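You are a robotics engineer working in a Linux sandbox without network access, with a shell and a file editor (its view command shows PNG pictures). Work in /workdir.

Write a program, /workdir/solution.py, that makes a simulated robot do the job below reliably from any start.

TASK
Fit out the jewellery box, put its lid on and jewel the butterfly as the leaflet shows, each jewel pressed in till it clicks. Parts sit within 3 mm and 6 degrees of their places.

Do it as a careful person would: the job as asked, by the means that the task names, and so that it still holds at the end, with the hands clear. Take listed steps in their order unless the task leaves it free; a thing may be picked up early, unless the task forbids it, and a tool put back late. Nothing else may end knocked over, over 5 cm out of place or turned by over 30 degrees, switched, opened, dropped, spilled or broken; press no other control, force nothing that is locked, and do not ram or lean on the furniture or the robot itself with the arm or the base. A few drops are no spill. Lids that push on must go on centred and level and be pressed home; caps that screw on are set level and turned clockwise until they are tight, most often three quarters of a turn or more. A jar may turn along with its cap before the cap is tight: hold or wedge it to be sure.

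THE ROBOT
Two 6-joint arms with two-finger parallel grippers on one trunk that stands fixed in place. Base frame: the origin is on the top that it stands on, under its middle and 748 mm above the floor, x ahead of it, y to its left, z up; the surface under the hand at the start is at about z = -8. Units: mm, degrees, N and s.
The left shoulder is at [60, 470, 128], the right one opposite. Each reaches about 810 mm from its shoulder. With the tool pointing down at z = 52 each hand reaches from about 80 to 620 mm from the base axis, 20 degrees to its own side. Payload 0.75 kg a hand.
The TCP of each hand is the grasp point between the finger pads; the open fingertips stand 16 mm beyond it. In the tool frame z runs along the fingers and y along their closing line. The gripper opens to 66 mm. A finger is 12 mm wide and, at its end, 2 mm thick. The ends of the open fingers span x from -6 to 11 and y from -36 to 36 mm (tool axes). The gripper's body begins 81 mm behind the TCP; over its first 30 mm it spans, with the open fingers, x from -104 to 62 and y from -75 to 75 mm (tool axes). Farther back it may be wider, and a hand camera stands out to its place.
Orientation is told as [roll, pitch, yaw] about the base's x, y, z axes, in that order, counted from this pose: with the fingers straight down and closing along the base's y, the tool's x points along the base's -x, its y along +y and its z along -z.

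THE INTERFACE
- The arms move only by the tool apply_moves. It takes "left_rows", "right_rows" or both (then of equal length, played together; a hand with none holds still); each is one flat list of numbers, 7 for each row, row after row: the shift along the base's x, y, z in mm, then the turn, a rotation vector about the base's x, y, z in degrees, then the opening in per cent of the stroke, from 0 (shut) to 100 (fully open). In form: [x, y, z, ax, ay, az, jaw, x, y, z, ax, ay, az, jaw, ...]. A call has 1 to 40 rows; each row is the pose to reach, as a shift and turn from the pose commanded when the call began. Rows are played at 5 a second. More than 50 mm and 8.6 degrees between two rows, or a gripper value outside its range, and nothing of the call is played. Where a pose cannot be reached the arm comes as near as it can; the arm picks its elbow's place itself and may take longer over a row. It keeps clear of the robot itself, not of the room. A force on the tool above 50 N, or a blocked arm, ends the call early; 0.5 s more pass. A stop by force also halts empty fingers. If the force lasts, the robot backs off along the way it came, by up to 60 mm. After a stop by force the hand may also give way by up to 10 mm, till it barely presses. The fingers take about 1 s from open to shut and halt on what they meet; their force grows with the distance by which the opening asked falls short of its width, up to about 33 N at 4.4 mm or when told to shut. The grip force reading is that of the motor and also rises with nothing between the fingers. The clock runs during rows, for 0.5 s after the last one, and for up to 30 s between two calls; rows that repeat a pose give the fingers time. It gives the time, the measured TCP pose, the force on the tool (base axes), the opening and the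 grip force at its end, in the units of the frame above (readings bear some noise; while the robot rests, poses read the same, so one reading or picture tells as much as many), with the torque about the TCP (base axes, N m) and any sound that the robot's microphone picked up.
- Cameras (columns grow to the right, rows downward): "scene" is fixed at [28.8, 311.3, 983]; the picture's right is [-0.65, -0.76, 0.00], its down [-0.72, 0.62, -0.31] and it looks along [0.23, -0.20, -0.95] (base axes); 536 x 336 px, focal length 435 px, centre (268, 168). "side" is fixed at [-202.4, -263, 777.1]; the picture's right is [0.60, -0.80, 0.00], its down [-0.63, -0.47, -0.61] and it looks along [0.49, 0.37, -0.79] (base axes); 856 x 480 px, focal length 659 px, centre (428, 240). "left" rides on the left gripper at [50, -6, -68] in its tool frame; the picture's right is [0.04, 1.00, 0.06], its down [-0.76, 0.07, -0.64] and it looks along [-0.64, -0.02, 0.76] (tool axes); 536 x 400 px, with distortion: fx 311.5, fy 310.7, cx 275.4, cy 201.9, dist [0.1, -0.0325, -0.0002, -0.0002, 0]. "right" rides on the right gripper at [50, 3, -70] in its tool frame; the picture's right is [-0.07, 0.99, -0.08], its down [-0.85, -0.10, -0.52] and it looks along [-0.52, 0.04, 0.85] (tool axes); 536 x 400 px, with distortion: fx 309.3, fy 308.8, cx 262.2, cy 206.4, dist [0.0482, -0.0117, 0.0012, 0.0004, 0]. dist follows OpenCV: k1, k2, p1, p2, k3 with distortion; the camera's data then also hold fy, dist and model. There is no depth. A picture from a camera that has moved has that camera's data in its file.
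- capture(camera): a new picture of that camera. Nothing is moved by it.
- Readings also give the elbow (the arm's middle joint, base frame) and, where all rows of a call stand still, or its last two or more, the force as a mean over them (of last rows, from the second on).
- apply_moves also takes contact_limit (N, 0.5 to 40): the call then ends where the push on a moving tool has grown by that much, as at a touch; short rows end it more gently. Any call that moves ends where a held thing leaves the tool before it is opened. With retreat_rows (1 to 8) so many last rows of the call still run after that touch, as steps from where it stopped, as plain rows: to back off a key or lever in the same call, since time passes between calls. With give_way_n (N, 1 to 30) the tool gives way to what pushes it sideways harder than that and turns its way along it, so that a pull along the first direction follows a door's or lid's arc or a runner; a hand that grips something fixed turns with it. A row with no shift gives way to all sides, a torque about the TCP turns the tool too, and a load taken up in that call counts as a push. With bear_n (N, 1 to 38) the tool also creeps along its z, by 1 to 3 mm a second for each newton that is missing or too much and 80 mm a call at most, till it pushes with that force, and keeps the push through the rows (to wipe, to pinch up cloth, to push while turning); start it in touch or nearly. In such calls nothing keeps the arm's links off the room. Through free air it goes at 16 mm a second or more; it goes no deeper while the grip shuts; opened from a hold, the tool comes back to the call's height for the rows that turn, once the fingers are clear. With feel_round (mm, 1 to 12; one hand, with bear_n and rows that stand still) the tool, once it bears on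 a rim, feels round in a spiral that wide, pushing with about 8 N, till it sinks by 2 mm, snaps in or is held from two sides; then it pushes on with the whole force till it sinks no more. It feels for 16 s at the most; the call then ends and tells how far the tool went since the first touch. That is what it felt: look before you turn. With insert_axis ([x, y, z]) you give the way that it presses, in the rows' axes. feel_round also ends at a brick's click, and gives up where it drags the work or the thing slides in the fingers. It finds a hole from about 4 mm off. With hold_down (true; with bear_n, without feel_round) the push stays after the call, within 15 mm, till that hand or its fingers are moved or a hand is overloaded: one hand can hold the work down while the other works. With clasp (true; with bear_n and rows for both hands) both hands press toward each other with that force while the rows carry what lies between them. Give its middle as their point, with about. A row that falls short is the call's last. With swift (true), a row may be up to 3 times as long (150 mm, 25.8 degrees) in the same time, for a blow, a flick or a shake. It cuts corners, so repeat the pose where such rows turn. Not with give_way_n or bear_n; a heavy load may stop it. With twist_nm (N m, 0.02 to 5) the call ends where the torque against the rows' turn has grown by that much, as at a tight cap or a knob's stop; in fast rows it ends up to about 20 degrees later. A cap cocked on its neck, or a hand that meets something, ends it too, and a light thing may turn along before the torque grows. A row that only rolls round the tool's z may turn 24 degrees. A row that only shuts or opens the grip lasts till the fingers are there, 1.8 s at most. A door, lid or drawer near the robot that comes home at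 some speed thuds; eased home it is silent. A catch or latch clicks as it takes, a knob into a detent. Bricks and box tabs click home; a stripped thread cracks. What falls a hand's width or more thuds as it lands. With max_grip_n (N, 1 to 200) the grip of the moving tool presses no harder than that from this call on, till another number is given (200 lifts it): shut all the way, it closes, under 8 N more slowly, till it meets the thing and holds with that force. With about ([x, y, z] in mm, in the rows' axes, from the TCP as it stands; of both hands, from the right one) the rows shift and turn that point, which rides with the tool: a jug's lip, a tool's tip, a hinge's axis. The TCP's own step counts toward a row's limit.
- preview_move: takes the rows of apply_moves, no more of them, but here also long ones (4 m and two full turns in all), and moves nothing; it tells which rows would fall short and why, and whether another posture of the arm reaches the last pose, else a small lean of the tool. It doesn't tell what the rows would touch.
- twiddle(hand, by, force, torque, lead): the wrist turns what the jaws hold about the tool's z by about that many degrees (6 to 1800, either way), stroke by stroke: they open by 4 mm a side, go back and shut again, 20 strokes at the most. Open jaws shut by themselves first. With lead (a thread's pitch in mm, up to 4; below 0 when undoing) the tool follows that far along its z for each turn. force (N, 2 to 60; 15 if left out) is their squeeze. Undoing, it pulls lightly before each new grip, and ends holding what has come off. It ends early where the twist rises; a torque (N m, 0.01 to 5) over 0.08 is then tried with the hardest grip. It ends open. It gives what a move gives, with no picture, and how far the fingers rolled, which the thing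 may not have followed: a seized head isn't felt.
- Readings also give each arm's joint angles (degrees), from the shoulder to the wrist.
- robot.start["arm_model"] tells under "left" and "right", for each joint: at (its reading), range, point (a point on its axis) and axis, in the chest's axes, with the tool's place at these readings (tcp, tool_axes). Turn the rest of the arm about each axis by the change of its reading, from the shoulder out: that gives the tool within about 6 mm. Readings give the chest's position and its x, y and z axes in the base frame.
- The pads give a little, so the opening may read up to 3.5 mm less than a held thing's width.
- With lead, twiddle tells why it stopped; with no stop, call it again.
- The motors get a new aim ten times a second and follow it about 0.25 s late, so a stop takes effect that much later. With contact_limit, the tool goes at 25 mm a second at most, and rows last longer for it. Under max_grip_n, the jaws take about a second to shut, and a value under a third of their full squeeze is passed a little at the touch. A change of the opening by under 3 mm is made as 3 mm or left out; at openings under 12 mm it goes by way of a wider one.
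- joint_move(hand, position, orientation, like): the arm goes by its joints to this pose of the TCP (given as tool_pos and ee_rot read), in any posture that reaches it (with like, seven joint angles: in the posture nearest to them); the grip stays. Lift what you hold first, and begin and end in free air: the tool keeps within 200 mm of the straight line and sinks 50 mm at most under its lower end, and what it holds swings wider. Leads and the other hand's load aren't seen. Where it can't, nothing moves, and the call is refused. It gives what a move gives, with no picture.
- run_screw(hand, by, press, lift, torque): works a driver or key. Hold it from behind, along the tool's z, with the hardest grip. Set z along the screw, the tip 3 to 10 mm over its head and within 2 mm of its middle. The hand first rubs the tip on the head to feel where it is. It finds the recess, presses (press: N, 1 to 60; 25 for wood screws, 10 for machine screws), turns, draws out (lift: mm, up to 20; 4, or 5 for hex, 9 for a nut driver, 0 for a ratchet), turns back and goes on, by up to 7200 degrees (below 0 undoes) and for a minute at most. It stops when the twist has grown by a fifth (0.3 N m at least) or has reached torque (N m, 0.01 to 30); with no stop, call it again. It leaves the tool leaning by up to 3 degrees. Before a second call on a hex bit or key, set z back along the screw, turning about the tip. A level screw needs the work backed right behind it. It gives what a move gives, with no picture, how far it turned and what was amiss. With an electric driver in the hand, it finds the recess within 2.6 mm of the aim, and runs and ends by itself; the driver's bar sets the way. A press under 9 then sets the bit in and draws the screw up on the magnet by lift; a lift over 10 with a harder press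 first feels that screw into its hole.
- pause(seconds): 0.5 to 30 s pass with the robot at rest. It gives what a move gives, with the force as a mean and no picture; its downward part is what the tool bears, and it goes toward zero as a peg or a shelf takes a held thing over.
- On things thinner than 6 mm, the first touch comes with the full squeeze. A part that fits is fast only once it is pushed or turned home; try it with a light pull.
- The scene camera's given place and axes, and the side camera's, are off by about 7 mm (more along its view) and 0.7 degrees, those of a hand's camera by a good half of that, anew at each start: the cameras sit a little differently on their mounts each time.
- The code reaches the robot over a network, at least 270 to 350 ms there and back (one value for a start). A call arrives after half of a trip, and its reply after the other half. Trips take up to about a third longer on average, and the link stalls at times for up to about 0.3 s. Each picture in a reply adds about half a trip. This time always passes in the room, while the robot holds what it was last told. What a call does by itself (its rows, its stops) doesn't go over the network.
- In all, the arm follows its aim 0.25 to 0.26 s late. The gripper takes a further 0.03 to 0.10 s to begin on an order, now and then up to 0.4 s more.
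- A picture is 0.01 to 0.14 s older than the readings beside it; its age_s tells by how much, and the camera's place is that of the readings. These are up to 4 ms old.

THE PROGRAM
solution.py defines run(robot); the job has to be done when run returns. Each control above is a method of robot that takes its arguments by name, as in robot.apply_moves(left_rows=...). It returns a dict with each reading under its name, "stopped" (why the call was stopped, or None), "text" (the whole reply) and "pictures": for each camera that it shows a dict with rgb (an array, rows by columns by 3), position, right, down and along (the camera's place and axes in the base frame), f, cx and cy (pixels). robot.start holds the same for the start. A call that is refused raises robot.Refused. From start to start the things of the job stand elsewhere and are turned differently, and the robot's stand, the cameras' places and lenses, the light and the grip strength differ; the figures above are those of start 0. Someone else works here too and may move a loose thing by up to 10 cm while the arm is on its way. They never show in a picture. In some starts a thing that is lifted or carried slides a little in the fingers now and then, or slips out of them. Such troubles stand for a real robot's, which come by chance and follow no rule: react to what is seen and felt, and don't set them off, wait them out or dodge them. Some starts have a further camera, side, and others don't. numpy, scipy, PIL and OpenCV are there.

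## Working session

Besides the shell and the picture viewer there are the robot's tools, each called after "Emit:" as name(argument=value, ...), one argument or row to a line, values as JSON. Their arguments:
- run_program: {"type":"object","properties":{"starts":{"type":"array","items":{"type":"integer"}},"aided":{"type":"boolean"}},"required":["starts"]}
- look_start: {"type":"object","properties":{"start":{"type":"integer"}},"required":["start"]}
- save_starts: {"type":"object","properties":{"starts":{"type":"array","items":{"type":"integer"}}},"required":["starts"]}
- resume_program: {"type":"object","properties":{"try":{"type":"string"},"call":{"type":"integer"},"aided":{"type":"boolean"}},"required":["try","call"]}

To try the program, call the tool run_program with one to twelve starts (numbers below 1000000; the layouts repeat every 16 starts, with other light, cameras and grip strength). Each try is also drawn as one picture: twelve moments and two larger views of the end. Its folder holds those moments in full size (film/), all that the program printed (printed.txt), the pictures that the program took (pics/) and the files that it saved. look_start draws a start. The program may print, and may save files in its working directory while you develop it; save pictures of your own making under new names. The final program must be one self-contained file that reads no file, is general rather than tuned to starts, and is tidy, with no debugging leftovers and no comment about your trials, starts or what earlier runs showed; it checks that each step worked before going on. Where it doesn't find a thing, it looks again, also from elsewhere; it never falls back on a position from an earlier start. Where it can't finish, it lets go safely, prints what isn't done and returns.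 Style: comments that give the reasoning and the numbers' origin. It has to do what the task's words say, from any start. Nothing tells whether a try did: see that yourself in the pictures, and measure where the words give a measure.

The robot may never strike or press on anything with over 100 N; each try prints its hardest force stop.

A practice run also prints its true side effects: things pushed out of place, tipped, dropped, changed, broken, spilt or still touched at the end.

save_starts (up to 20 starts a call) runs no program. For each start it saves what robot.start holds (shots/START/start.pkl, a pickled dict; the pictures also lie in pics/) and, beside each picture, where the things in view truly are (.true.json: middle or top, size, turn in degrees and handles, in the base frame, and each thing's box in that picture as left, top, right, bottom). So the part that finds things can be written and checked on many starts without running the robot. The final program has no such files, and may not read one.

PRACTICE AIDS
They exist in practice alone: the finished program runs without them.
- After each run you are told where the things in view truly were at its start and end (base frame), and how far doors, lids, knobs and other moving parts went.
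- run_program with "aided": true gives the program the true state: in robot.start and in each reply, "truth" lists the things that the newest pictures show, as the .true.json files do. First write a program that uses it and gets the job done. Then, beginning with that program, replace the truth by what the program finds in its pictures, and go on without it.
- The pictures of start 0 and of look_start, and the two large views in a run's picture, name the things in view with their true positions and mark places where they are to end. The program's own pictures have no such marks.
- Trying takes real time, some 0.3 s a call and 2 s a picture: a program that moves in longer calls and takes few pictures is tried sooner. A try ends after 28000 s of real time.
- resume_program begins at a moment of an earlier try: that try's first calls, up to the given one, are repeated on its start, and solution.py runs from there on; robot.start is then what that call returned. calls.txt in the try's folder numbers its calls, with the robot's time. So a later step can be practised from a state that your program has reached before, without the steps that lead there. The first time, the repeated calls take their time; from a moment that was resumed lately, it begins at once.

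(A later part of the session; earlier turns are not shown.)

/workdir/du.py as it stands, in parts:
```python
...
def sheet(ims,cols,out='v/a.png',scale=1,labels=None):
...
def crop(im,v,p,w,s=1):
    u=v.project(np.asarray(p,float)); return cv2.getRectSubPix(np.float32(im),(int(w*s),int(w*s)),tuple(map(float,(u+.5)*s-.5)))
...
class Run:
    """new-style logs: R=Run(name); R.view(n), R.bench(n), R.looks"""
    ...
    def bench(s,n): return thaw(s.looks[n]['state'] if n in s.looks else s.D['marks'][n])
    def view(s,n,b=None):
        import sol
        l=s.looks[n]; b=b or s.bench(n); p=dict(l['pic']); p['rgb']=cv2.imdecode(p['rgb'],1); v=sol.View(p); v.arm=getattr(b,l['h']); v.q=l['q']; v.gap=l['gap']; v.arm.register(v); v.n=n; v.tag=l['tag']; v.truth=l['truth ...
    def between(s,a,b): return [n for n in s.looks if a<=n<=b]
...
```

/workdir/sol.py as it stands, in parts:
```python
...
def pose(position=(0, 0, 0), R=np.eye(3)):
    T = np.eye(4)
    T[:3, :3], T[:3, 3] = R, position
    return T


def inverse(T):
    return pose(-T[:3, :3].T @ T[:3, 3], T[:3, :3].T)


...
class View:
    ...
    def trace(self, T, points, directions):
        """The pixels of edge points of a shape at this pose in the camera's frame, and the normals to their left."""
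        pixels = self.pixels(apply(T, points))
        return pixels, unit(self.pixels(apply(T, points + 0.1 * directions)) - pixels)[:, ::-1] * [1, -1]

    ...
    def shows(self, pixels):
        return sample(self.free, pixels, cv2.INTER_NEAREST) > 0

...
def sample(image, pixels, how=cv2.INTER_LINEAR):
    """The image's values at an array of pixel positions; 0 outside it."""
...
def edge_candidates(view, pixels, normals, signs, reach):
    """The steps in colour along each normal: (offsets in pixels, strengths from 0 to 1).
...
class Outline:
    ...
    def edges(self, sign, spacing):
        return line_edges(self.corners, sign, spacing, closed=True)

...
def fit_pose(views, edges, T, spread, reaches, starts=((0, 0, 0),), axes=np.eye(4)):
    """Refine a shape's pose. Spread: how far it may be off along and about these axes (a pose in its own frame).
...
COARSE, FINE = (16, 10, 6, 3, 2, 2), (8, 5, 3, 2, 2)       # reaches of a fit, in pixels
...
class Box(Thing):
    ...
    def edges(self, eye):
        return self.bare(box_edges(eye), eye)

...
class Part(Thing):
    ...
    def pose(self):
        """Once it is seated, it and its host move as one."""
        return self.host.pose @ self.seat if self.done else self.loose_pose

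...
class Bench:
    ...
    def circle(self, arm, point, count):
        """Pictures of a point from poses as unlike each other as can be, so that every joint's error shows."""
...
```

```bash
cd /workdir && grep -v "MARK" runs/033_start208/notes.txt | awk '/===== 4/{exit} {print}' | cut -c1-200 | tail -90
```

```text
403 1018s check_hold gap 2.90 0.75/39 [ 0.7  0.4 -0.2  0.2 -0.2 -0.2]  slid [ 2.5  0.4 -1.3] [ 0.2 -0.1 -0.1] TRUE long divi [343 -77  17] y97 t1
406 1026s check_hold gap 2.90 0.56/29 [ 0.7 -0.  -0.6 -0.  -0.3  0. ] UNSEEN slid [ 2.5  0.4 -1.3] [ 0.2 -0.1 -0.1] TRUE long divi [342 186 109] y37 t2
406 1026s track box 3 True 0.92/98 [ 0.1  0.  -0.1 -0.  -0.   0.1]
408 1029s check_hold gap 2.90 0.67/35 [ 0.7 -0.1 -0.7 -0.  -0.2  0.1] UNSEEN slid [ 2.5  0.4 -1.3] [ 0.2 -0.1 -0.1] TRUE long divi [341 186  69] y37 t2
408 1029s track box 1 True 0.91/87 [-0.3 -0.3  0.2 -0.  -0.  -0.1]
423 1072s lower from [ 0.5 -1.3 13.1] to [ 0.3 -0.5  4.2] push 21.10
426 1076s press push 14.40 off [0.4 1.4 4.2] clicks 0
433 1091s track box 3 True 0.97/497 [ 1.2 -0.9 -0.2 -0.  -0.   0.1]
433 1091s in_host 0.88/162 [-1.7  0.7 -0.2  0.  -0.1 -0. ]
433 1091s inspect left True ['long divi'] [345.6 184.   16.3] y-142 t0 TRUE long divi [340 181  16] y37 t0 off [-1.7  0.7 -0.2  0.  -0.1 -0. ]
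433 1091s ===== 1 short divider
437 1100s inspect left True ['short div'] [373.5 -28.8  19.3] y97 t0 TRUE short div [368 -31  17] y97 t0 
437 1100s plan left lean 0 at [-30.   0.   4.] cost 2.52 open 14.00 direct 0.1s
441 1111s track short divider 3 True 0.93/63 [-0.1  0.4 -0.2  0.   0.  -0.1]
443 1114s track short divider 1 True 0.93/63 [ 0.3 -0.1 -0.1  0.   0.  -0. ]
447 1124s lower from [ 0.6 -0.4 -0.1] to [ 0.6 -0.4 -0.1] push 4.70
449 1126s check_hold gap 2.90 0.96/50 [ 0.   0.  -0.3  0.   0.4 -0.2]  slid [-0.7  0.1 -2.7] [ 0.   0.1 -0.2] TRUE short div [368 -32  17] y97 t0
452 1134s check_hold gap 2.90 0.69/36 [ 0.  -0.  -0.1 -0.   0.1  0.1]  slid [-0.6  0.1 -2.7] [ 0.   0.2 -0.1] TRUE short div [321 159 116] y127 t5
452 1134s track box 3 True 0.98/117 [-0.2  0.2 -0.1  0.  -0.   0. ]
454 1137s check_hold gap 2.90 0.64/34 [ 0.  -0.  -0.1 -0.   0.   0.1] UNSEEN slid [-0.6  0.1 -2.7] [ 0.   0.2 -0.1] TRUE short div [320 160  73] y127 t5
454 1137s track box 1 True 0.98/61 [-0.1 -0.   0.1  0.  -0.  -0.1]
464 1166s lower from [-0.6 -1.4 13.7] to [-0.6 -1.4  1.6] push 16.40
467 1170s press push 11.70 off [ 0.4 -0.8  1.4] clicks 0
474 1184s track box 3 True 0.92/488 [-0.1 -0.2 -0.2 -0.   0.  -0.1]
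474 1184s in_host 1.00/136 [ 0.3 -0.4  0.8 -0.  -0.   0. ]
474 1184s inspect left True ['short div'] [320.6 165.5  17. ] y-53 t0 TRUE short div [316 163  16] y127 t0 off [ 0.3 -0.4  0.8 -0.  -0.   0. ]
474 1184s ===== 2 short divider
480 1201s inspect right True ['short div'] [403.1 -24.   19.9] y97 t0 TRUE short div [398 -28  17] y97 t0 
480 1201s plan left lean -10 at [-22.   0.   4.] cost 2.56 open 14.00 direct 0.1s
485 1220s track short divider 3 True 0.93/54 [0.2 1.  0.6 0.  0.  0. ]
487 1222s track short divider 1 True 0.80/48 [-0.4  0.8 -0.   0.   0.  -0.1]
491 1233s lower from [ 0.4  0.2 -1.3] to [ 0.4  0.2 -1.3] push 2.40
493 1235s check_hold gap 2.90 0.75/38 [-0.   0.1  0.1  0.   0.2 -0.3]  slid [-0.2  0.2 -1.2] [ 0.   0.  -0.3] TRUE short div [397 -28  17] y97 t0
496 1242s check_hold gap 2.90 0.47/23 [-0.1  0.7 -1.4  0.2 -0.8  0.1] UNSEEN slid [-0.2  0.2 -1.2] [ 0.   0.  -0.3] TRUE short div [365 192 108] y127 t2
496 1242s track box 3 True 0.99/131 [-0.1  0.   0.5 -0.   0.   0.1]
498 1246s check_hold gap 2.90 0.40/19 [ 0.2 -0.1  2.3 -0.1  0.7 -0.4] UNSEEN slid [-0.2  0.2 -1.2] [ 0.   0.  -0.3] TRUE short div [366 193  70] y127 t2
498 1246s track box 1 True 0.99/68 [ 0.1 -0.1 -0.  -0.   0.  -0.1]
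507 1275s lower from [-1.5 -2.7 15.6] to [-2.  -2.6 11.3] push 19.70
511 1283s check_hold gap 2.90 0.45/24 [ 0.1  0.1 -0.9  0.1 -0.4  1.9] UNSEEN slid [-0.2  0.2 -1.2] [ 0.   0.  -0.3] TRUE short div [367 191 124] y127 t27
511 1283s track box 3 True 0.99/134 [ 1.3 -0.5 -0.1 -0.   0.  -0.4]
513 1286s check_hold gap 2.90 0.47/25 [ 0.   0.1 -1.4  0.1 -0.2  1.9] UNSEEN slid [-0.2  0.2 -1.2] [ 0.   0.  -0.3] TRUE short div [367 191  83] y126 t27
513 1286s track box 1 True 1.00/67 [ 0.  -0.2  0.2 -0.   0.  -0.2]
513 1286s TROUBLE the short divider has shifted in the fingers
516 1294s check_hold gap 2.90 0.49/26 [ 0.2  0.1 -1.2  0.1 -0.9  1.8] UNSEEN slid [-0.2  0.2 -1.2] [ 0.   0.  -0.3] TRUE short div [160 102  37] y179 t22
519 1301s lower from [-0.8  0.1 11.8] to [-1.1  0.2 11.8] push 18.30
530 1322s track box 4 True 0.93/542 [ 0.1  0.2  0.3 -0.   0.  -0. ]
530 1322s locate box [344.3 182.9  -7.5] y-143 t0 TRUE walnut je [340 180  17] y-143 t0
534 1330s inspect left True ['short div'] [163.3 103.1   7.9] y-1 t0 TRUE short div [158 101   6] y179 t0 
534 1330s plan left lean 0 at [16.  0.  4.] cost 9.57 open 14.00 direct 0.2s
538 1339s track short divider 3 True 0.97/39 [-0.9 -0.3  0.4 -0.  -0.   0. ]
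540 1342s track short divider 1 True 0.97/39 [-0.3 -0.   0.  -0.  -0.  -0. ]
542 1347s lower from [-0.5 -0.9 -0.9] to [-0.5 -0.9 -0.9] push 4.10
544 1349s check_hold gap 2.90 1.00/29 [ 0.2  0.1 -0.2  0.   0.  -0.2]  slid [ 0.9 -0.  -1.4] [ 0.   0.  -0.2] TRUE short div [158 102   6] y179 t1
547 1356s check_hold gap 2.90 0.66/19 [-0.   0.1  0.   0.  -0.2  0.2] UNSEEN slid [ 0.9 -0.  -1.4] [ 0.   0.  -0.2] TRUE short div [367 194 111] y126 t7
547 1356s track box 3 True 0.99/151 [ 0.1 -0.   0.3 -0.   0.  -0. ]
549 1360s check_hold gap 2.90 0.58/15 [-0.1  0.2 -1.3  0.1 -0.5  0.2] UNSEEN slid [ 0.9 -0.  -1.4] [ 0.   0.  -0.2] TRUE short div [366 193  69] y127 t7
549 1360s track box 1 True 1.00/85 [ 0.1  0.2  0.  -0.   0.  -0. ]
559 1388s lower from [ 0.3 -2.5 12.9] to [-0.6 -2.3  2.8] push 18.40
562 1393s press push 15.70 off [0.6 0.3 2.5] clicks 0
569 1407s track box 3 True 0.92/478 [ 0.7 -0.2  0.  -0.   0.  -0.3]
569 1407s in_host 1.00/136 [ 0.8 -0.   0.4 -0.  -0.   0. ]
569 1407s inspect left True ['short div'] [368.7 199.3  17.2] y-53 t0 TRUE short div [364 196  16] y126 t0 off [ 0.8 -0.   0.4 -0.  -0.   0. ]
569 1407s ===== 3 ring pad
574 1421s inspect right True ['ring pad'] [ 402.5 -134.    20. ] y84 t2 TRUE purple ri [ 397 -137   18] y-96 t0 
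574 1421s plan right lean 0 at [0.  0.  2.5] cost 0.79 open 60.00 VIA TABLE 0.5s
578 1433s track ring pad 3 True 0.71/107 [ 0.4  1.   0.  -0.  -0.   0. ]
580 1436s track ring pad 1 True 0.69/105 [ 0.2  0.   0.1 -0.   0.   0.1]
582 1442s lower from [0.6 0.4 0.7] to [0.6 0.4 0.7] push 4.80
584 1444s check_hold gap 44.60 0.74/104 [-0.4 -0.1  2.7  0.2 -2.7  0.1]  slid [-1.1 -0.1  1. ] [ 0.2 -2.7  0.1] TRUE purple ri [ 397 -137   18] y-96 t0
587 1452s check_hold gap 42.90 0.81/116 [ 0.3  0.1  3.6 -0.1 -0.3 -0. ]  slid [-0.8  0.1  4.6] [ 0.1 -3.   0.1] TRUE purple ri [142 -38  28] y179 t1
592 1462s lower from [-0.5 -0.2  6.1] to [-0.9 -0.8  0.9] push 15.30
600 1483s inspect left True ['ring pad'] [150.2 -40.5   9.7] y-2 t1 TRUE purple ri [145 -42   7] y178 t0 
600 1483s plan left lean 0 at [0.  0.  2.5] cost 0.20 open 55.00 direct 0.2s
604 1494s track ring pad 3 True 0.96/124 [ 0.2  0.3  0.4 -0.   0.   0.2]
606 1496s track ring pad 1 True 0.91/143 [ 0.   0.   0.3 -0.   0.  -0. ]
609 1505s lower from [1.2 0.  0.3] to [1.2 0.  0.3] push 4.50
611 1507s check_hold gap 39.90 0.76/104 [-0.8 -0.2  2.1 -0.1 -0.3 -0.3]  slid [-2.1 -0.1  2. ] [-0.1 -0.5 -0.3] TRUE purple ri [145 -42   7] y179 t0
614 1514s check_hold gap 38.40 0.58/80 [ 0.1  0.  -0.4 -0.1 -0.4  0.1]  slid [-2.1 -0.1  1.6] [-0.2 -0.9 -0.1] TRUE purple ri [326 200 107] y-144 t0
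614 1514s track box 3 True 1.00/79 [-0.2 -0.1 -0.1 -0.   0.   0.1]
616 1517s check_hold gap 38.40 0.55/77 [-0.1  0.   0.5 -0.1  1.1 -0.2]  slid [-2.  -0.1  2.2] [-0.3  0.2 -0.3] TRUE purple ri [326 200  71] y-144 t0
616 1517s track box 1 True 0.99/103 [ 0.5 -0.1 -0.1 -0.  -0.   0. ]
621 1533s lower from [-1.  -0.2  6.7] to [-0.3 -0.  -1.3] push 5.50
628 1548s track box 3 True 0.94/493 [-0.1  0.1 -0.1 -0.   0.  -0. ]
628 1548s in_host 0.95/193 [-1.1 -1.9  1.8  0.2 -0.   0.5]
628 1548s inspect left True ['ring pad'] [328.  208.2  19.8] y-143 t0 TRUE purple ri [324 205  17] y-143 t0 off [-1.1 -1.9  1.8  0.2 -0.   0.5]
634 1561s track box 4 True 0.91/509 [-0.   0.1  0.2  0.  -0.   0.1]
634 1561s locate box [345.5 182.7  -7.6] y-143 t0 TRUE walnut je [341 180  17] y-144 t0
634 1561s in_host 0.96/183 [-0.2  0.3  1.   0.1 -0.  -0. ]
634 1561s in_host 0.93/126 [ 0.1 -0.2  0.6 -0.1 -0.  -0.2]
634 1561s in_host 1.00/136 [ 0.5 -0.   0.7  0.  -0.  -0. ]
```

```bash
cd /workdir && grep -v "MARK" runs/033_start208/notes.txt | awk '$1<403' | cut -c1-330 | tail -40
```

```text
76 193s adjust True 27
76 193s find_clasp [0. 0. 0. 0. 0. 0. 0. 0. 2. 0. 0. 0. 0. 0. 0. 0. 0. 0. 2. 0.]
120 317s inspect right True ['ring pad'] [ 402.8 -134.    19.8] y84 t2 TRUE purple ri [ 397 -137   18] y-96 t0 
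120 317s take_stock board [332.9 -75.8  -6.2] y-83 t0; long divider LOST; short divider [373.3 -28.5  19. ] y97 t0; short divider [403.1 -24.7  19. ] y97 t0 [ 227 -184]1 [281  47]1 [302 -79]1 [249   0]2 [296 -38]2 [292   5]1 [ 265 -127]2 [259 -85]1 [ 308 -121]1 [ 314 -165]2 [ 302 -284]5 [568 213]1 [568 160]2 [ 346 -252]5 [544 12
120 317s table -7.80 [-0.1 -0.   0.  -0.5 -1.1  0.4 -0.4  1.5  0.6 -0.  -0.1  0.   1.2 -0.   0.5  0.2  0.2 -0. ] [-0.5  0.2 -0.4  2.6 -1.7  0.7  0.1 -0.8  3.1  0.1  0.2 -0.1  1.  -0.1  0.5 -0.2  0.2  0. ] [342.8 185.   -7.8] y-142 t0 TRUE walnut je [338 182  17] y-143 t0
120 317s ===== 0 long divider
142 375s inspect right True ['ring pad'] [ 402.4 -134.9   19.5] y-96 t3 TRUE purple ri [ 397 -137   18] y-96 t0 
142 375s take_stock board [333.  -75.6  -6. ] y-83 t0; long divider [348.7 -73.7  19.5] y97 t0; short divider [373.  -28.2  21. ] y97 t0; short divider [402.7 -24.5  21.2] y97 t0 [ 227 -184]1 [281  47]1 [302 -79]1 [249   0]2 [296 -38]2 [292   5]1 [ 265 -127]2 [259 -85]1 [ 308 -121]1 [ 314 -165]2 [ 302 -284]5 [568 213]1 [568 160]
146 384s inspect right FAILED ['long divi'] [348.7 -73.7  19.5] y97 t0 TRUE long divi [343 -77  17] y97 t0 
196 502s inspect right True ['ring pad'] [ 402.4 -134.    19.7] y-96 t2 TRUE purple ri [ 397 -137   18] y-96 t0 
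196 502s take_stock board [332.8 -75.5  -5.8] y-83 t0; long divider LOST; short divider [373.1 -28.2  19.6] y97 t0; short divider [403.1 -24.5  19.6] y97 t0 [ 227 -184]1 [281  47]1 [302 -79]1 [249   0]2 [296 -38]2 [292   5]1 [ 265 -127]2 [259 -85]1 [ 308 -121]1 [ 314 -165]2 [ 302 -284]5 [568 213]1 [568 160]2 [ 346 -252]5 [544 12
196 502s TROUBLE the long divider is nowhere to be seen
204 527s track box 4 True 0.92/572 [ 0.6 -0.   0.4  0.  -0.   0. ]
204 527s locate box [343.2 184.8  -7.4] y-143 t0 TRUE walnut je [338 182  17] y-143 t0
225 577s inspect right True ['ring pad'] [ 402.6 -134.6   19.5] y84 t3 TRUE purple ri [ 397 -137   18] y-96 t0 
225 577s take_stock board [333.2 -75.7  -6. ] y-83 t0; long divider LOST; short divider LOST; short divider LOST [ 227 -184]1 [281  47]1 [302 -79]1 [249   0]2 [296 -38]2 [292   5]1 [ 265 -127]2 [259 -85]1 [ 308 -121]1 [ 314 -165]2 [ 302 -284]5 [568 213]1 [568 160]2 [ 346 -252]5 [544 120]2 [554 174]1
275 697s inspect right True ['ring pad'] [ 402.9 -133.5   21.1] y84 t1 TRUE purple ri [ 397 -137   18] y-96 t0 
275 697s take_stock board [332.8 -75.3  -6.2] y-83 t0; long divider LOST; short divider [373.1 -28.4  19.4] y97 t0; short divider [402.8 -25.   19.2] y97 t0 [ 227 -184]1 [281  47]1 [302 -79]1 [249   0]2 [296 -38]2 [292   5]1 [ 265 -127]2 [259 -85]1 [ 308 -121]1 [ 314 -165]2 [ 302 -284]5 [568 213]1 [568 160]2 [ 346 -252]5 [544 12
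275 697s TROUBLE the long divider is nowhere to be seen
283 719s track box 4 True 0.90/544 [ 0.5  0.1  0.3  0.  -0.   0. ]
283 719s locate box [343.  185.   -7.5] y-143 t0 TRUE walnut je [338 182  17] y-143 t0
304 771s inspect right True ['ring pad'] [ 402.9 -134.    20.4] y84 t2 TRUE purple ri [ 397 -137   18] y-96 t0 
304 771s take_stock board [333.2 -75.6  -6. ] y-83 t0; long divider LOST; short divider [373.2 -28.2  20.8] y97 t0; short divider [402.5 -24.5  21.2] y97 t0 [ 227 -184]1 [281  47]1 [302 -79]1 [249   0]2 [296 -38]2 [292   5]1 [ 265 -127]2 [259 -85]1 [ 308 -121]1 [ 314 -165]2 [ 302 -284]5 [568 213]1 [568 160]2 [ 346 -252]5 [544 12
354 893s inspect right True ['ring pad'] [ 402.7 -134.1   19.7] y-96 t2 TRUE purple ri [ 397 -137   18] y-96 t0 
354 893s take_stock board [332.8 -75.3  -6.1] y-83 t0; long divider LOST; short divider [373.  -28.4  19.5] y97 t0; short divider [403.  -25.   19.2] y97 t0 [ 227 -184]1 [281  47]1 [302 -79]1 [249   0]2 [296 -38]2 [292   5]1 [ 265 -127]2 [259 -85]1 [ 308 -121]1 [ 314 -165]2 [ 302 -284]5 [568 213]1 [568 160]2 [ 346 -252]5 [544 12
354 893s TROUBLE the long divider is nowhere to be seen
362 918s track box 4 True 0.93/580 [ 0.2 -0.4  0.4  0.  -0.  -0.1]
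362 918s locate box [342.9 184.7  -7.4] y-143 t0 TRUE walnut je [338 182  17] y-143 t0
383 970s inspect right True ['ring pad'] [ 402.8 -134.1   20.2] y84 t2 TRUE purple ri [ 397 -137   18] y-96 t0 
383 970s take_stock board [333.  -75.5  -6.1] y-83 t0; long divider [348.7 -73.4  20.1] y97 t1; short divider [373.1 -28.6  20.8] y97 t0; short divider [402.7 -24.8  20.6] y97 t0 [ 227 -184]1 [281  47]1 [302 -79]1 [249   0]2 [296 -38]2 [292   5]1 [ 265 -127]2 [259 -85]1 [ 308 -121]1 [ 314 -165]2 [ 302 -284]5 [568 213]1 [568 160]
387 979s inspect right True ['long divi'] [348.3 -74.8  20.3] y97 t0 TRUE long divi [343 -77  17] y97 t0 
387 979s plan left lean 20 at [0. 0. 4.] cost 5.02 open 14.00 direct 0.1s
392 995s track long divider 3 True 0.76/55 [0.6 0.3 2.3 0.  0.  0.1]
394 998s track long divider 1 True 0.66/53 [-0.3 -0.5  0.1  0.  -0.  -0.2]
401 1017s lower from [-1.2  0.6 -0. ] to [-1.2  0.6 -0. ] push 3.80
```

```bash
cd /workdir && export OMP_NUM_THREADS=1 && python3 - <<'E'
from du import *
from sol import *
R=Run('033_start208')
b=R.bench(392); ims=[];L=[]
for n in (144,146,394,406,496,547):
    v=R.view(n); bb=R.bench(n)
    ims.append(v.rgb); L.append(n)
sheet(ims,3,labels=L)
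E
cat src/30_view.py; grep -n -A22 "^def divider_edges" src/40_shapes.py; grep -n "DIVIDER" src/40_shapes.py | head -4
```

```text
# ---------------------------------------------------------------------------------------------
# Pictures, and fitting the edges of a known shape to them.
# ---------------------------------------------------------------------------------------------

# Kinds of edge, and the mix of red, green and blue that shows each.
ANY, BRIGHTER, REDDER, PINK, PURPLE, BLUE, TEAL = range(7)
CONTRASTS = np.array([[0, 0, 0], [0.33, 0.33, 0.33], [0.9, -0.7, 0],
                      [0.89, -1.34, 0.45], [0.5, -1.37, 0.87], [-0.64, -0.13, 0.77], [-1, 1, 0]], np.float32)
# The stones' hues as the cameras see them: log(red / green) + i log(blue / green).
HUES = {PINK: 0.54 + 0.24j, PURPLE: 0.35 + 0.55j, BLUE: -0.27 + 0.34j, TEAL: -0.68 + 0j}
GREY, DARK = "grey", "dark"


class View:
    """A picture with its lens, and the best guess of where the camera was."""

    def __init__(self, picture):
        self.rgb = np.asarray(picture["rgb"], np.float32)
        self.focal = np.array([picture["f"], picture.get("fy", picture["f"])])
        # The given centre counts from the picture's corner, OpenCV from the first pixel's middle.
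        self.centre = np.array([picture["cx"], picture["cy"]]) - 0.5
        self.dist = np.array(picture.get("dist", np.zeros(5)), float)
        axes = np.array([picture["right"], picture["down"], picture["along"]]).T
        self.pose = pose(picture["position"], Rotation.from_matrix(axes).as_matrix())
        self.free = np.ones(self.rgb.shape[:2], np.uint8)      # 0 where the hand hides the room

    def pixels(self, points):
        """Where points of the camera's frame appear; those far out of sight land off the picture."""
        depth = np.maximum(points[..., 2], 1.0)
        x, y = points[..., 0] / depth, points[..., 1] / depth
        k1, k2, p1, p2 = self.dist[:4]
        r2 = np.minimum(x * x + y * y, 2.0)
        bend = 1 + k1 * r2 + k2 * r2 * r2 + 2 * np.clip(p1 * y + p2 * x, -0.05, 0.05)
        return np.stack([x * bend + p2 * r2, y * bend + p1 * r2], -1) * self.focal + self.centre

    def trace(self, T, points, directions):
        """The pixels of edge points of a shape at this pose in the camera's frame, and the normals to their left."""
        pixels = self.pixels(apply(T, points))
        return pixels, unit(self.pixels(apply(T, points + 0.1 * directions)) - pixels)[:, ::-1] * [1, -1]

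    def project(self, points):
        return self.pixels(apply(inverse(self.pose), points))

    def shows(self, pixels):
        return sample(self.free, pixels, cv2.INTER_NEAREST) > 0

    def without(self, things):
        """The same view with these things blanked out."""
        view = copy.copy(self)
        view.free = self.free.copy()
        for thing in things:
            outline = cv2.convexHull(self.project(apply(thing.pose, thing.hull)).clip(-9999, 9999).astype(np.int32))
            cv2.fillConvexPoly(view.free, outline, 0)
            cv2.polylines(view.free, [outline], True, 0, 3)
        return view


def sample(image, pixels, how=cv2.INTER_LINEAR):
    """The image's values at an array of pixel positions; 0 outside it."""
    where = np.asarray(pixels, np.float32)
    shape = where.shape[:-1] + image.shape[2:]
    if where.size == 0:
        return np.zeros(shape, image.dtype)
    where = np.clip(where, -99, 9999).reshape(len(where) if where.ndim > 2 else 1, -1, 2)
    return cv2.remap(image, where, None, how).reshape(shape)


def tint(rgb, colour):
    """From 0 to 1, how well pixels have a stone's colour, or are GREY or DARK like a jewel's metal back."""
    light = np.log(rgb + 20)
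    hue = light[..., 0] - light[..., 1] + 1j * (light[..., 2] - light[..., 1])
    if colour == DARK:
        return np.clip(0.7 * (np.log(275) - light[..., 1]), 0, 1)
    if colour == GREY:
        return np.clip(1.2 - np.abs(hue - 0.02 - 0.05j) / 0.22, 0, 1)
    return np.clip((hue / HUES[colour]).real - 1.3 * np.abs((hue / HUES[colour]).imag), 0, 1)


def clear_step(rgb, kind):
    """How large a step has to be to count as clear: dark wood shows only faint ones, and hues go by ratios."""
    return np.where(kind >= PINK, (rgb + 20) / 8, np.sqrt(rgb.mean(-1, keepdims=True) + 20))


def slopes(rgb, seen, kind, blur):
    """A map of the steps: vectors of a length up to 1, across each. Where it may go either way, angles count twice."""
    rgb = cv2.GaussianBlur(rgb, (0, 0), 0.8)
    slope = cv2.Sobel(rgb, -1, 1, 0, scale=0.25) + 1j * cv2.Sobel(rgb, -1, 0, 1, scale=0.25)
    slope /= clear_step(rgb, kind)
    slope = (slope ** 2).mean(2) if kind == ANY else slope @ CONTRASTS[kind]
    slope *= cv2.erode(seen.astype(np.uint8), np.ones((7, 7))) / (np.abs(slope) + 0.7)
    return cv2.GaussianBlur(np.dstack([slope.real, slope.imag]).astype(np.float32), (0, 0), blur)


def wanted_slopes(normals, signs):
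    """What that map has to show at edges with these normals."""
    way = normals @ [1, 1j]
    way = np.where(signs == ANY, way ** 2, way * np.sign(signs))
    return np.c_[way.real, way.imag].astype(np.float32)


def edge_candidates(view, pixels, normals, signs, reach):
    """The steps in colour along each normal: (offsets in pixels, strengths from 0 to 1).

    A sign tells what has to rise along the normal (or, with a minus, to fall).
    """
    offsets = np.arange(-reach - 1.5, reach + 1.6, 0.5)
    line = pixels[:, None] + offsets[:, None] * normals[:, None]
    beside = normals[:, None, ::-1] * [1, -1]
    profile = sum(sample(view.rgb, line + k * beside, cv2.INTER_CUBIC) for k in (-1, 0, 1)) / 3
    step = profile[:, 3:] - profile[:, :-3]
    step /= clear_step(cv2.blur(profile, (15, 1))[:, 1:-2].clip(0), np.abs(signs)[:, None, None])
    size = np.einsum("nkc,nc->nk", step, CONTRASTS[np.abs(signs)] * np.sign(signs)[:, None])
    size = np.where(signs[:, None] == ANY, norm(step) / np.sqrt(3), size)
    seen = view.shows(line)
    before, here, after = size[:, :-2], size[:, 1:-1], size[:, 2:]
    peak = (here > before) & (here >= after) & (here > 0.25) & seen[:, :-5] & seen[:, 5:]
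    fine = 0.25 * (before - after) / np.minimum(before - 2 * here + after, -1e-6)
    strength = np.where(peak, here ** 2 / (here ** 2 + 1.0), 0)
    best = np.argsort(-strength, axis=1)[:, :5]
    return (np.take_along_axis(offsets[2:-3] + 0.25 + fine * peak, best, 1),
            np.take_along_axis(strength, best, 1))


class Fit:
    """What fit_edges found: the values, the number and the share of edges seen, and a score.

    The score fines unlikely values, so that a fit which jumps to a neighbouring edge has to explain clearly more.
    """

    def __init__(self, values, prior, found=0, sought=1):
        self.values, self.found, self.share = values, found, found / sought
        self.score = found - values @ prior @ values


def fit_edges(targets, covariance, reaches, start=None):
    """Adjust some values till the edges of shapes fall on steps in the pictures.

    A target is (view, edges, place): place(values) is the shape's pose in the camera's frame, and
    edges(eye) gives the points, directions and signs of the edges that an eye at that point of the
    shape's frame sees. The values are expected near zero, with that covariance. Every point is drawn
    to all steps near it, softly; the reach (pixels) and the softness shrink from round to round.
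    """
    prior = np.linalg.inv(covariance)
    count = len(prior)
    values = np.zeros(count) if start is None else np.array(start, float)
    for reach in reaches:
        rows, offsets, strengths = [], [], []
        for view, edges, place in targets:
            T = place(values)
            points, directions, signs = edges(inverse(T)[:3, 3])
            pixels, normals = view.trace(T, points, directions)
            keep = view.shows(pixels - 2 * normals) & view.shows(pixels + 2 * normals)
            if keep.sum() < 3:
                continue
            points, pixels, normals = points[keep], pixels[keep], normals[keep]
            moves = [view.pixels(apply(place(values + 0.01 * e), points)) - pixels for e in np.eye(count)]
            rows.append(np.einsum("kni,ni->nk", np.array(moves), normals) / 0.01)
            offset, strength = edge_candidates(view, pixels, normals, signs[keep], reach)
            offsets.append(offset)
            strengths.append(strength)
        if not rows:
            return Fit(values, prior)
        rows, offsets, strengths = np.vstack(rows), np.vstack(offsets), np.vstack(strengths)
        change = np.zeros(count)
        for softness in np.geomspace(reach / 2, reach / 4, 8):
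            miss = offsets - (rows @ change)[:, None]
            pull = strengths * np.exp(-0.5 * (miss / softness) ** 2)
            pull /= pull.sum(1, keepdims=True) + 0.3
            # Neighbouring points err together, so each counts as if it were a pixel or more off.
            pull /= max(softness, 1.0) ** 2
            information = rows.T @ (rows * pull.sum(1, keepdims=True))
            change = np.linalg.solve(information + prior, rows.T @ (pull * offsets).sum(1) - prior @ values)
        values = values + change
    hits = (np.abs(offsets - (rows @ change)[:, None]) < 1.0) & (strengths > 0.1)
    return Fit(values, prior, hits.any(1).sum(), len(rows))


def line_edges(corners, sign=ANY, spacing=4.0, closed=False):
    """Edge points along a chain of corners. The sign tells what is more on the left of the way, as it is seen."""
    corners = np.array(corners, float)
    sides = np.diff(np.vstack([corners, corners[:closed]]), axis=0)
    ends = np.round(np.cumsum(norm(sides)) / spacing).astype(int)
    counts = np.diff(ends, prepend=0)
    side = np.repeat(np.arange(len(sides)), counts)
    shares = 1 - (ends[side] - np.arange(len(side)) - 0.5) / counts[side]
    return corners[side] + sides[side] * shares[:, None], unit(sides)[side], np.full(len(side), sign)


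def rectangle_edges(half_x, half_y, z, sign=ANY, spacing=4.0):
    corners = [(half_x, half_y, z), (-half_x, half_y, z), (-half_x, -half_y, z), (half_x, -half_y, z)]
    return line_edges(corners, sign, spacing, closed=True)


def circle_edges(centre, radius, count, sign=ANY):
    spokes = ring(1, count)
    return np.asarray(centre) + radius * spokes, np.cross(Z, spokes), np.full(count, sign)


def join(*edges):
    return tuple(np.concatenate(part) for part in zip(*edges))


def select(edges, keep):
    return tuple(part[keep] for part in edges)


def unhidden(edges, eye, blocks):
    """Those edge points that no block (lowest corner, highest corner) hides from the eye."""
    points = edges[0]
    ray = eye - points + 1e-9
    keep = np.ones(len(points), bool)
    for low, high in blocks:
        a, b = (np.add(low, 0.1) - points) / ray, (np.add(high, -0.1) - points) / ray
        keep &= np.minimum(a, b).max(1).clip(0) > np.maximum(a, b).min(1)
    return select(edges, keep)


class Outline:
    """The outline of a convex body, given by points on it, as an eye sees it."""

    def __init__(self, points, eye):
        right = unit(np.cross(Z + 1e-4 * X, eye))
        self.eye, self.axes = eye, np.c_[right, np.cross(unit(eye), right), -unit(eye)]
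        self.corners = points[cv2.convexHull(self.flat(points).astype(np.float32), returnPoints=False)[:, 0]]

    def flat(self, points):
        seen = (points - self.eye) @ self.axes
        return seen[:, :2] / seen[:, 2:] * norm(self.eye)

    def edges(self, sign, spacing):
        return line_edges(self.corners, sign, spacing, closed=True)

    def covers(self, edges):
        corners = self.flat(self.corners)
        inward = unit(np.roll(corners, -1, 0) - corners)[:, ::-1] * [-1, 1]
        return (self.flat(edges[0]) @ inward.T - (corners * inward).sum(1) > -0.01).all(1)


def level_grid(middle, cell, count):
    steps = (np.arange(count) - (count - 1) / 2) * cell
    return np.stack(np.broadcast_arrays(steps[:, None], steps, 0), -1) + middle


def top_down(view, places):
    """The picture as it lies on a grid of places, and which of them are seen."""
    pixels = view.project(places)
    return sample(view.rgb, pixels), view.shows(pixels)


def spots(flat, places, colour, largest):
    """(strength, place) of the lone spots of a colour, up to a width, that top-down pictures agree on."""
    def disc(width):
        return cv2.getStructuringElement(cv2.MORPH_ELLIPSE, (int(width / cell) | 1,) * 2)

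    cell, total = places[1, 0, 0] - places[0, 0, 0], 0
    for rgb, seen in flat:
        # Closing fills in glints and grooves, the small opening wipes out lines, the large one is the background.
        tinted = cv2.morphologyEx(np.float32(tint(rgb, colour) * seen), cv2.MORPH_CLOSE, disc(6))
        behind = cv2.dilate(cv2.erode(np.where(seen, tinted, 1), disc(largest)) * seen, disc(largest))
        total = total + (cv2.morphologyEx(tinted, cv2.MORPH_OPEN, disc(2 if colour in HUES else 10)) - behind).clip(0)
    mean = cv2.GaussianBlur(np.float32(total / (sum(seen for _, seen in flat) + 0.5)), (0, 0), largest / 8 / cell)
    peaks = np.argwhere((mean == cv2.dilate(mean, disc(0.8 * largest))) & (mean > 0.06))
    around = sample(mean, peaks[:, None, ::-1] + ring(0.62 * largest / cell, 24)[:, :2])
    return [(mean[i, j] - np.sort(rim)[-2], places[i, j]) for (i, j), rim in zip(peaks, around)]


def scan(views, edges, middle, radius, yaws, cell, count=3):
    """The best few level poses of a shape around a point, by how well its level edges meet steps.

    Gives (score, pose) pairs. The shape's origin stays at the point's height.
    """
    points, directions, signs = select(edges, np.abs(edges[1][:, 2]) < 0.01)
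    half, rim = int(radius / cell), int(norm(points[:, :2]).max() / cell) + 2
    size, width = 2 * (half + rim) + 1, 2 * half + 1
    fields = {}
    for z, kind in set(zip(points[:, 2], np.abs(signs))):
        flat = [top_down(view, level_grid(middle + Z * z, cell / 2, 2 * size)) for view in views]
        field = sum(slopes(rgb, seen, kind, 1.2) for rgb, seen in flat) / (sum(seen for _, seen in flat) + 1)[..., None]
        fields[z, kind] = cv2.split(cv2.resize(field.astype(np.float32), (size, size), interpolation=cv2.INTER_AREA))
    scores = np.zeros((len(yaws), width, width), np.float32)
    for score, yaw in zip(scores, yaws):
        corners = (points @ rot_z(yaw).T / cell).round().astype(int) + rim
        wanted = wanted_slopes((directions @ rot_z(yaw + 90).T)[:, [1, 0]], signs)
        for (i, j, _), z, sign, weights in zip(corners, points[:, 2], signs, wanted):
            for weight, field in zip(weights, fields[z, abs(sign)]):
                score += weight * field[i:i + width, j:j + width]
    scores /= len(points)
    found = []
    for _ in range(count):
        k, i, j = np.unravel_index(scores.argmax(), scores.shape)
        found.append((scores[k, i, j], pose(np.add(middle, ((i - half) * cell, (j - half) * cell, 0)), rot_z(yaws[k]))))
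        scores[max(k - 3, 0):k + 4, max(i - 3, 0):i + 4, max(j - 3, 0):j + 4] = -1
    return found


def match(views, edges, turns, places, blur):
    """For a small shape that may lie any way up: each turn at its best place, the best first."""
    middle, scores = places.mean(0), np.zeros((len(turns), len(places)))
    for view in views:
        fields, shifts = {}, (view.project(places) - view.project(middle))[:, None]
        for score, R in zip(scores, turns):
            T = inverse(view.pose) @ pose(middle, R)
            points, directions, signs = edges(inverse(T)[:3, 3])
            pixels, normals = view.trace(T, points, directions)
            wanted = wanted_slopes(normals, signs)
            for kind in set(np.abs(signs)):
                if kind not in fields:
                    fields[kind] = slopes(view.rgb, view.free, kind, blur * view.focal[0] / norm(T[:3, 3]))
                these = np.abs(signs) == kind
                score += np.einsum("pek,ek->p", sample(fields[kind], pixels[these] + shifts), wanted[these])
            score -= 0.1 * view.shows(pixels).sum()            # or else the turn with the most edges wins
    return [pose(places[scores[k].argmax()], turns[k]) for k in np.argsort(-scores.max(1))]


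def fit_pose(views, edges, T, spread, reaches, starts=((0, 0, 0),), axes=np.eye(4)):
    """Refine a shape's pose. Spread: how far it may be off along and about these axes (a pose in its own frame).

    The arm bends a little with its posture, so the pictures before the last may each be off by a millimetre.
    """
    def place(k, values):
        slip = values[6 + 2 * k:][:2] if k < len(views) - 1 else (0, 0)
        return shifted(seen[k] @ twist_pose(values[:6]) @ back, (*slip, 0))

    seen, back = [inverse(view.pose) @ T @ axes for view in views], inverse(axes)
    targets = [(view, edges, partial(place, k)) for k, view in enumerate(views)]
    covariance = np.diag(np.r_[spread, np.ones(2 * len(views) - 2)] ** 2)
    fit = max((fit_edges(targets, covariance, reaches, np.r_[start, np.zeros(len(covariance) - len(start))])
               for start in starts), key=lambda fit: fit.score)
    # Going by way of a twist keeps rounding errors from piling up over many fits.
    fit.pose = twist_pose(pose_twist(T @ axes @ twist_pose(fit.values[:6]) @ back))
    return fit
96:def divider_edges(half):
97-    """The light top face of a divider; that of the long one is parted by its notches."""
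98-    notches = np.add.outer((-SLOT_X, SLOT_X), (-3.8, 3.8)).ravel() if half > 70 else []
99-    edges = []
100-    for a, b in np.reshape([-half, *notches, half], (-1, 2)):
101-        corners = np.array([(a, -1, 1), (b, -1, 1), (b, 1, 1), (a, 1, 1), (a, -1, 1)]) * (1, DIVIDER_HALF, DIVIDER_TOP)
102-        # Only the short ends tell where it is along its length, so their points lie closer.
103-        edges += [line_edges(corners[k:k + 2], BRIGHTER, 0.7 if k % 2 else 4) for k in range(4)]
104-    return join(*edges)
105-
106-
107-def pad_edges(eye, in_cell=False):
108-    """The pad's purple outline, and its rolls, which are lighter than their grooves and than the gaps in its cell."""
109-    block = Outline(PAD_BLOCK, eye)
110-    rolls = [Outline(points, eye) for points in sorted(PAD_ROLLS, key=lambda points: norm(points.mean(0) - eye))]
111-    rim = block.edges(PURPLE, 2.5)
112-    edges = [] if in_cell else [select(rim, ~np.any([roll.covers(rim) for roll in rolls], 0))]
113-    for k, roll in enumerate(rolls):
114-        rim = roll.edges(PURPLE, 2.5)
115-        inner = np.any([other.covers(rim) for other in [block] + rolls[k + 1:]], 0) | in_cell
116-        rim[2][inner] = BRIGHTER
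117-        hidden = [nearer.covers(rim) for nearer in rolls[:k]] + [inner & (eye[2] < 0.3 * norm(eye))]
118-        edges.append(select(rim, ~np.any(hidden, 0)))
85:DIVIDER_HALF, DIVIDER_TOP = 2.0, 14.0
101:        corners = np.array([(a, -1, 1), (b, -1, 1), (b, 1, 1), (a, 1, 1), (a, -1, 1)]) * (1, DIVIDER_HALF, DIVIDER_TOP)
```

View /workdir/v/a.png

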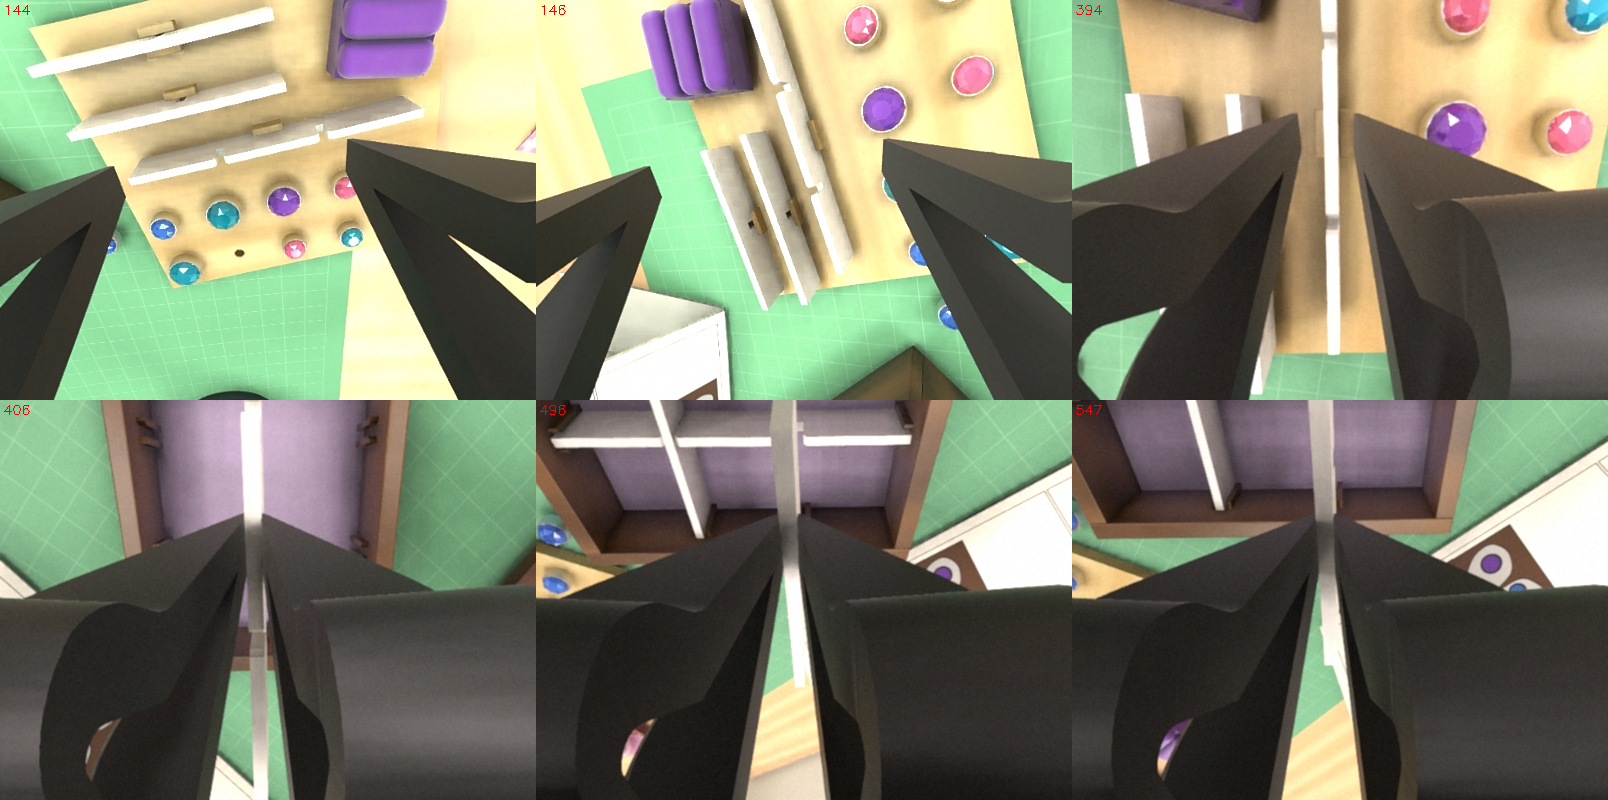

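```bash
cd /workdir && export OMP_NUM_THREADS=1 && cat > t90.py <<'E'
from du import *
from sol import *
R=Run('033_start208')
b=R.bench(392); d=b.dividers[0]; ims=[];L=[]
for n in [144,146]+R.between(77,117):
    v=R.view(n,b)
    f=fit_pose([v],d.edges,d.pose,(2,2,1,.1,.5,1),FINE)
    P,D,S=d.edges(Z); px,nr=v.trace(inverse(v.pose)@f.pose,P,D); keep=v.shows(px-2*nr)&v.shows(px+2*nr)
    if keep.sum()<40: continue
    o,s=edge_candidates(v,px,nr,S,2); hit=((np.abs(o)<1)&(s>.1)).any(1)
    out=sample(v.rgb/v.arm.gains,px-2*nr); ins=sample(v.rgb/v.arm.gains,px+1.5*nr); end=np.abs(D[:,1])>.5
    print(n,v.arm.name,'%.2f'%f.share,f.found,'ends %.2f'%hit[keep&end].mean(),'sides %.2f %.2f'%(hit[keep&(D[:,0]>.5)].mean(),hit[keep&(D[:,0]<-.5)].mean()),'missed out',np.median(out[keep&~hit],0),'in',np.median(ins[keep&~hit],0),'offs',np.median(o[keep&~end,0]))
    im=cv2.resize(v.rgb,None,fx=3,fy=3,interpolation=cv2.INTER_CUBIC)
    for p,h in zip(px[keep],hit[keep]): cv2.circle(im,tuple(((p+.5)*3-.5).round().astype(int)),1,(0,160,0) if h else (255,0,0),-1)
    ims.append(crop(im,v,f.pose[:3,3]+Z*14,170,3)); L.append(n)
sheet(ims[:6],3,labels=L)
E
python3 t90.py
```

```text
144 right 0.79 84 ends 0.39 sides 1.00 1.00 missed out [243.58 251.5  196.05] in [243.65 254.92 242.66] offs -0.5296622489207061
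146 right 0.53 51 ends 0.43 sides 1.00 0.15 missed out [241.92 247.25 216.66] in [243.62 254.9  246.41] offs -0.5415823650745075
78 left 0.94 44 ends 0.83 sides 1.00 1.00 missed out [257.63 239.23 221.  ] in [260.41 254.85 242.54] offs -0.4121209337692824
83 right 0.63 68 ends 0.67 sides 0.97 0.25 missed out [239.95 241.5  208.14] in [243.5  254.79 245.86] offs -0.7721830230324509
89 right 0.90 97 ends 0.67 sides 1.00 1.00 missed out [243.65 255.   242.74] in [243.61 254.54 244.36] offs -0.5007729763525178
91 right 0.60 50 ends 0.60 sides 0.60 0.59 missed out [193.49 187.41 147.38] in [243.65 254.58 245.57] offs -0.7264798004148136
95 right 0.82 88 ends 0.61 sides 0.92 0.94 missed out [243.6  253.84 228.34] in [243.65 255.   245.09] offs -0.6382679749557192
97 right 0.92 61 ends 0.74 sides 1.00 1.00 missed out [242.41 253.78 230.5 ] in [243.5  254.78 244.81] offs -0.4992897605542239
99 right 0.59 64 ends 0.69 sides 1.00 0.08 missed out [243.31 254.14 230.28] in [243.57 254.91 246.53] offs -0.5251260562249052
101 right 0.86 78 ends 0.80 sides 1.00 0.74 missed out [242.45 253.55 225.95] in [243.65 254.91 245.52] offs -0.5604421485735294
103 right 0.85 92 ends 0.56 sides 1.00 1.00 missed out [243.   249.75 211.39] in [243.65 254.97 241.95] offs -0.5683515073367011
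105 right 0.76 73 ends 0.47 sides 1.00 0.76 missed out [240.92 249.79 220.93] in [243.63 254.93 245.97] offs -0.5390270289269032
109 left 0.90 97 ends 0.69 sides 1.00 1.00 missed out [259.19 241.82 221.8 ] in [260.41 251.37 236.58] offs -0.3973444954366465
111 left 0.54 58 ends 0.39 sides 1.00 0.23 missed out [259.05 247.05 227.32] in [260.12 254.33 249.94] offs -0.7464326678523207
113 left 0.93 100 ends 0.81 sides 1.00 0.97 missed out [248.45 226.85 209.38] in [260.41 254.09 241.04] offs -0.41925850985671453
115 left 0.84 91 ends 0.53 sides 1.00 1.00 missed out [250.93 223.98 195.98] in [260.41 252.29 241.79] offs -0.52716298181445
```

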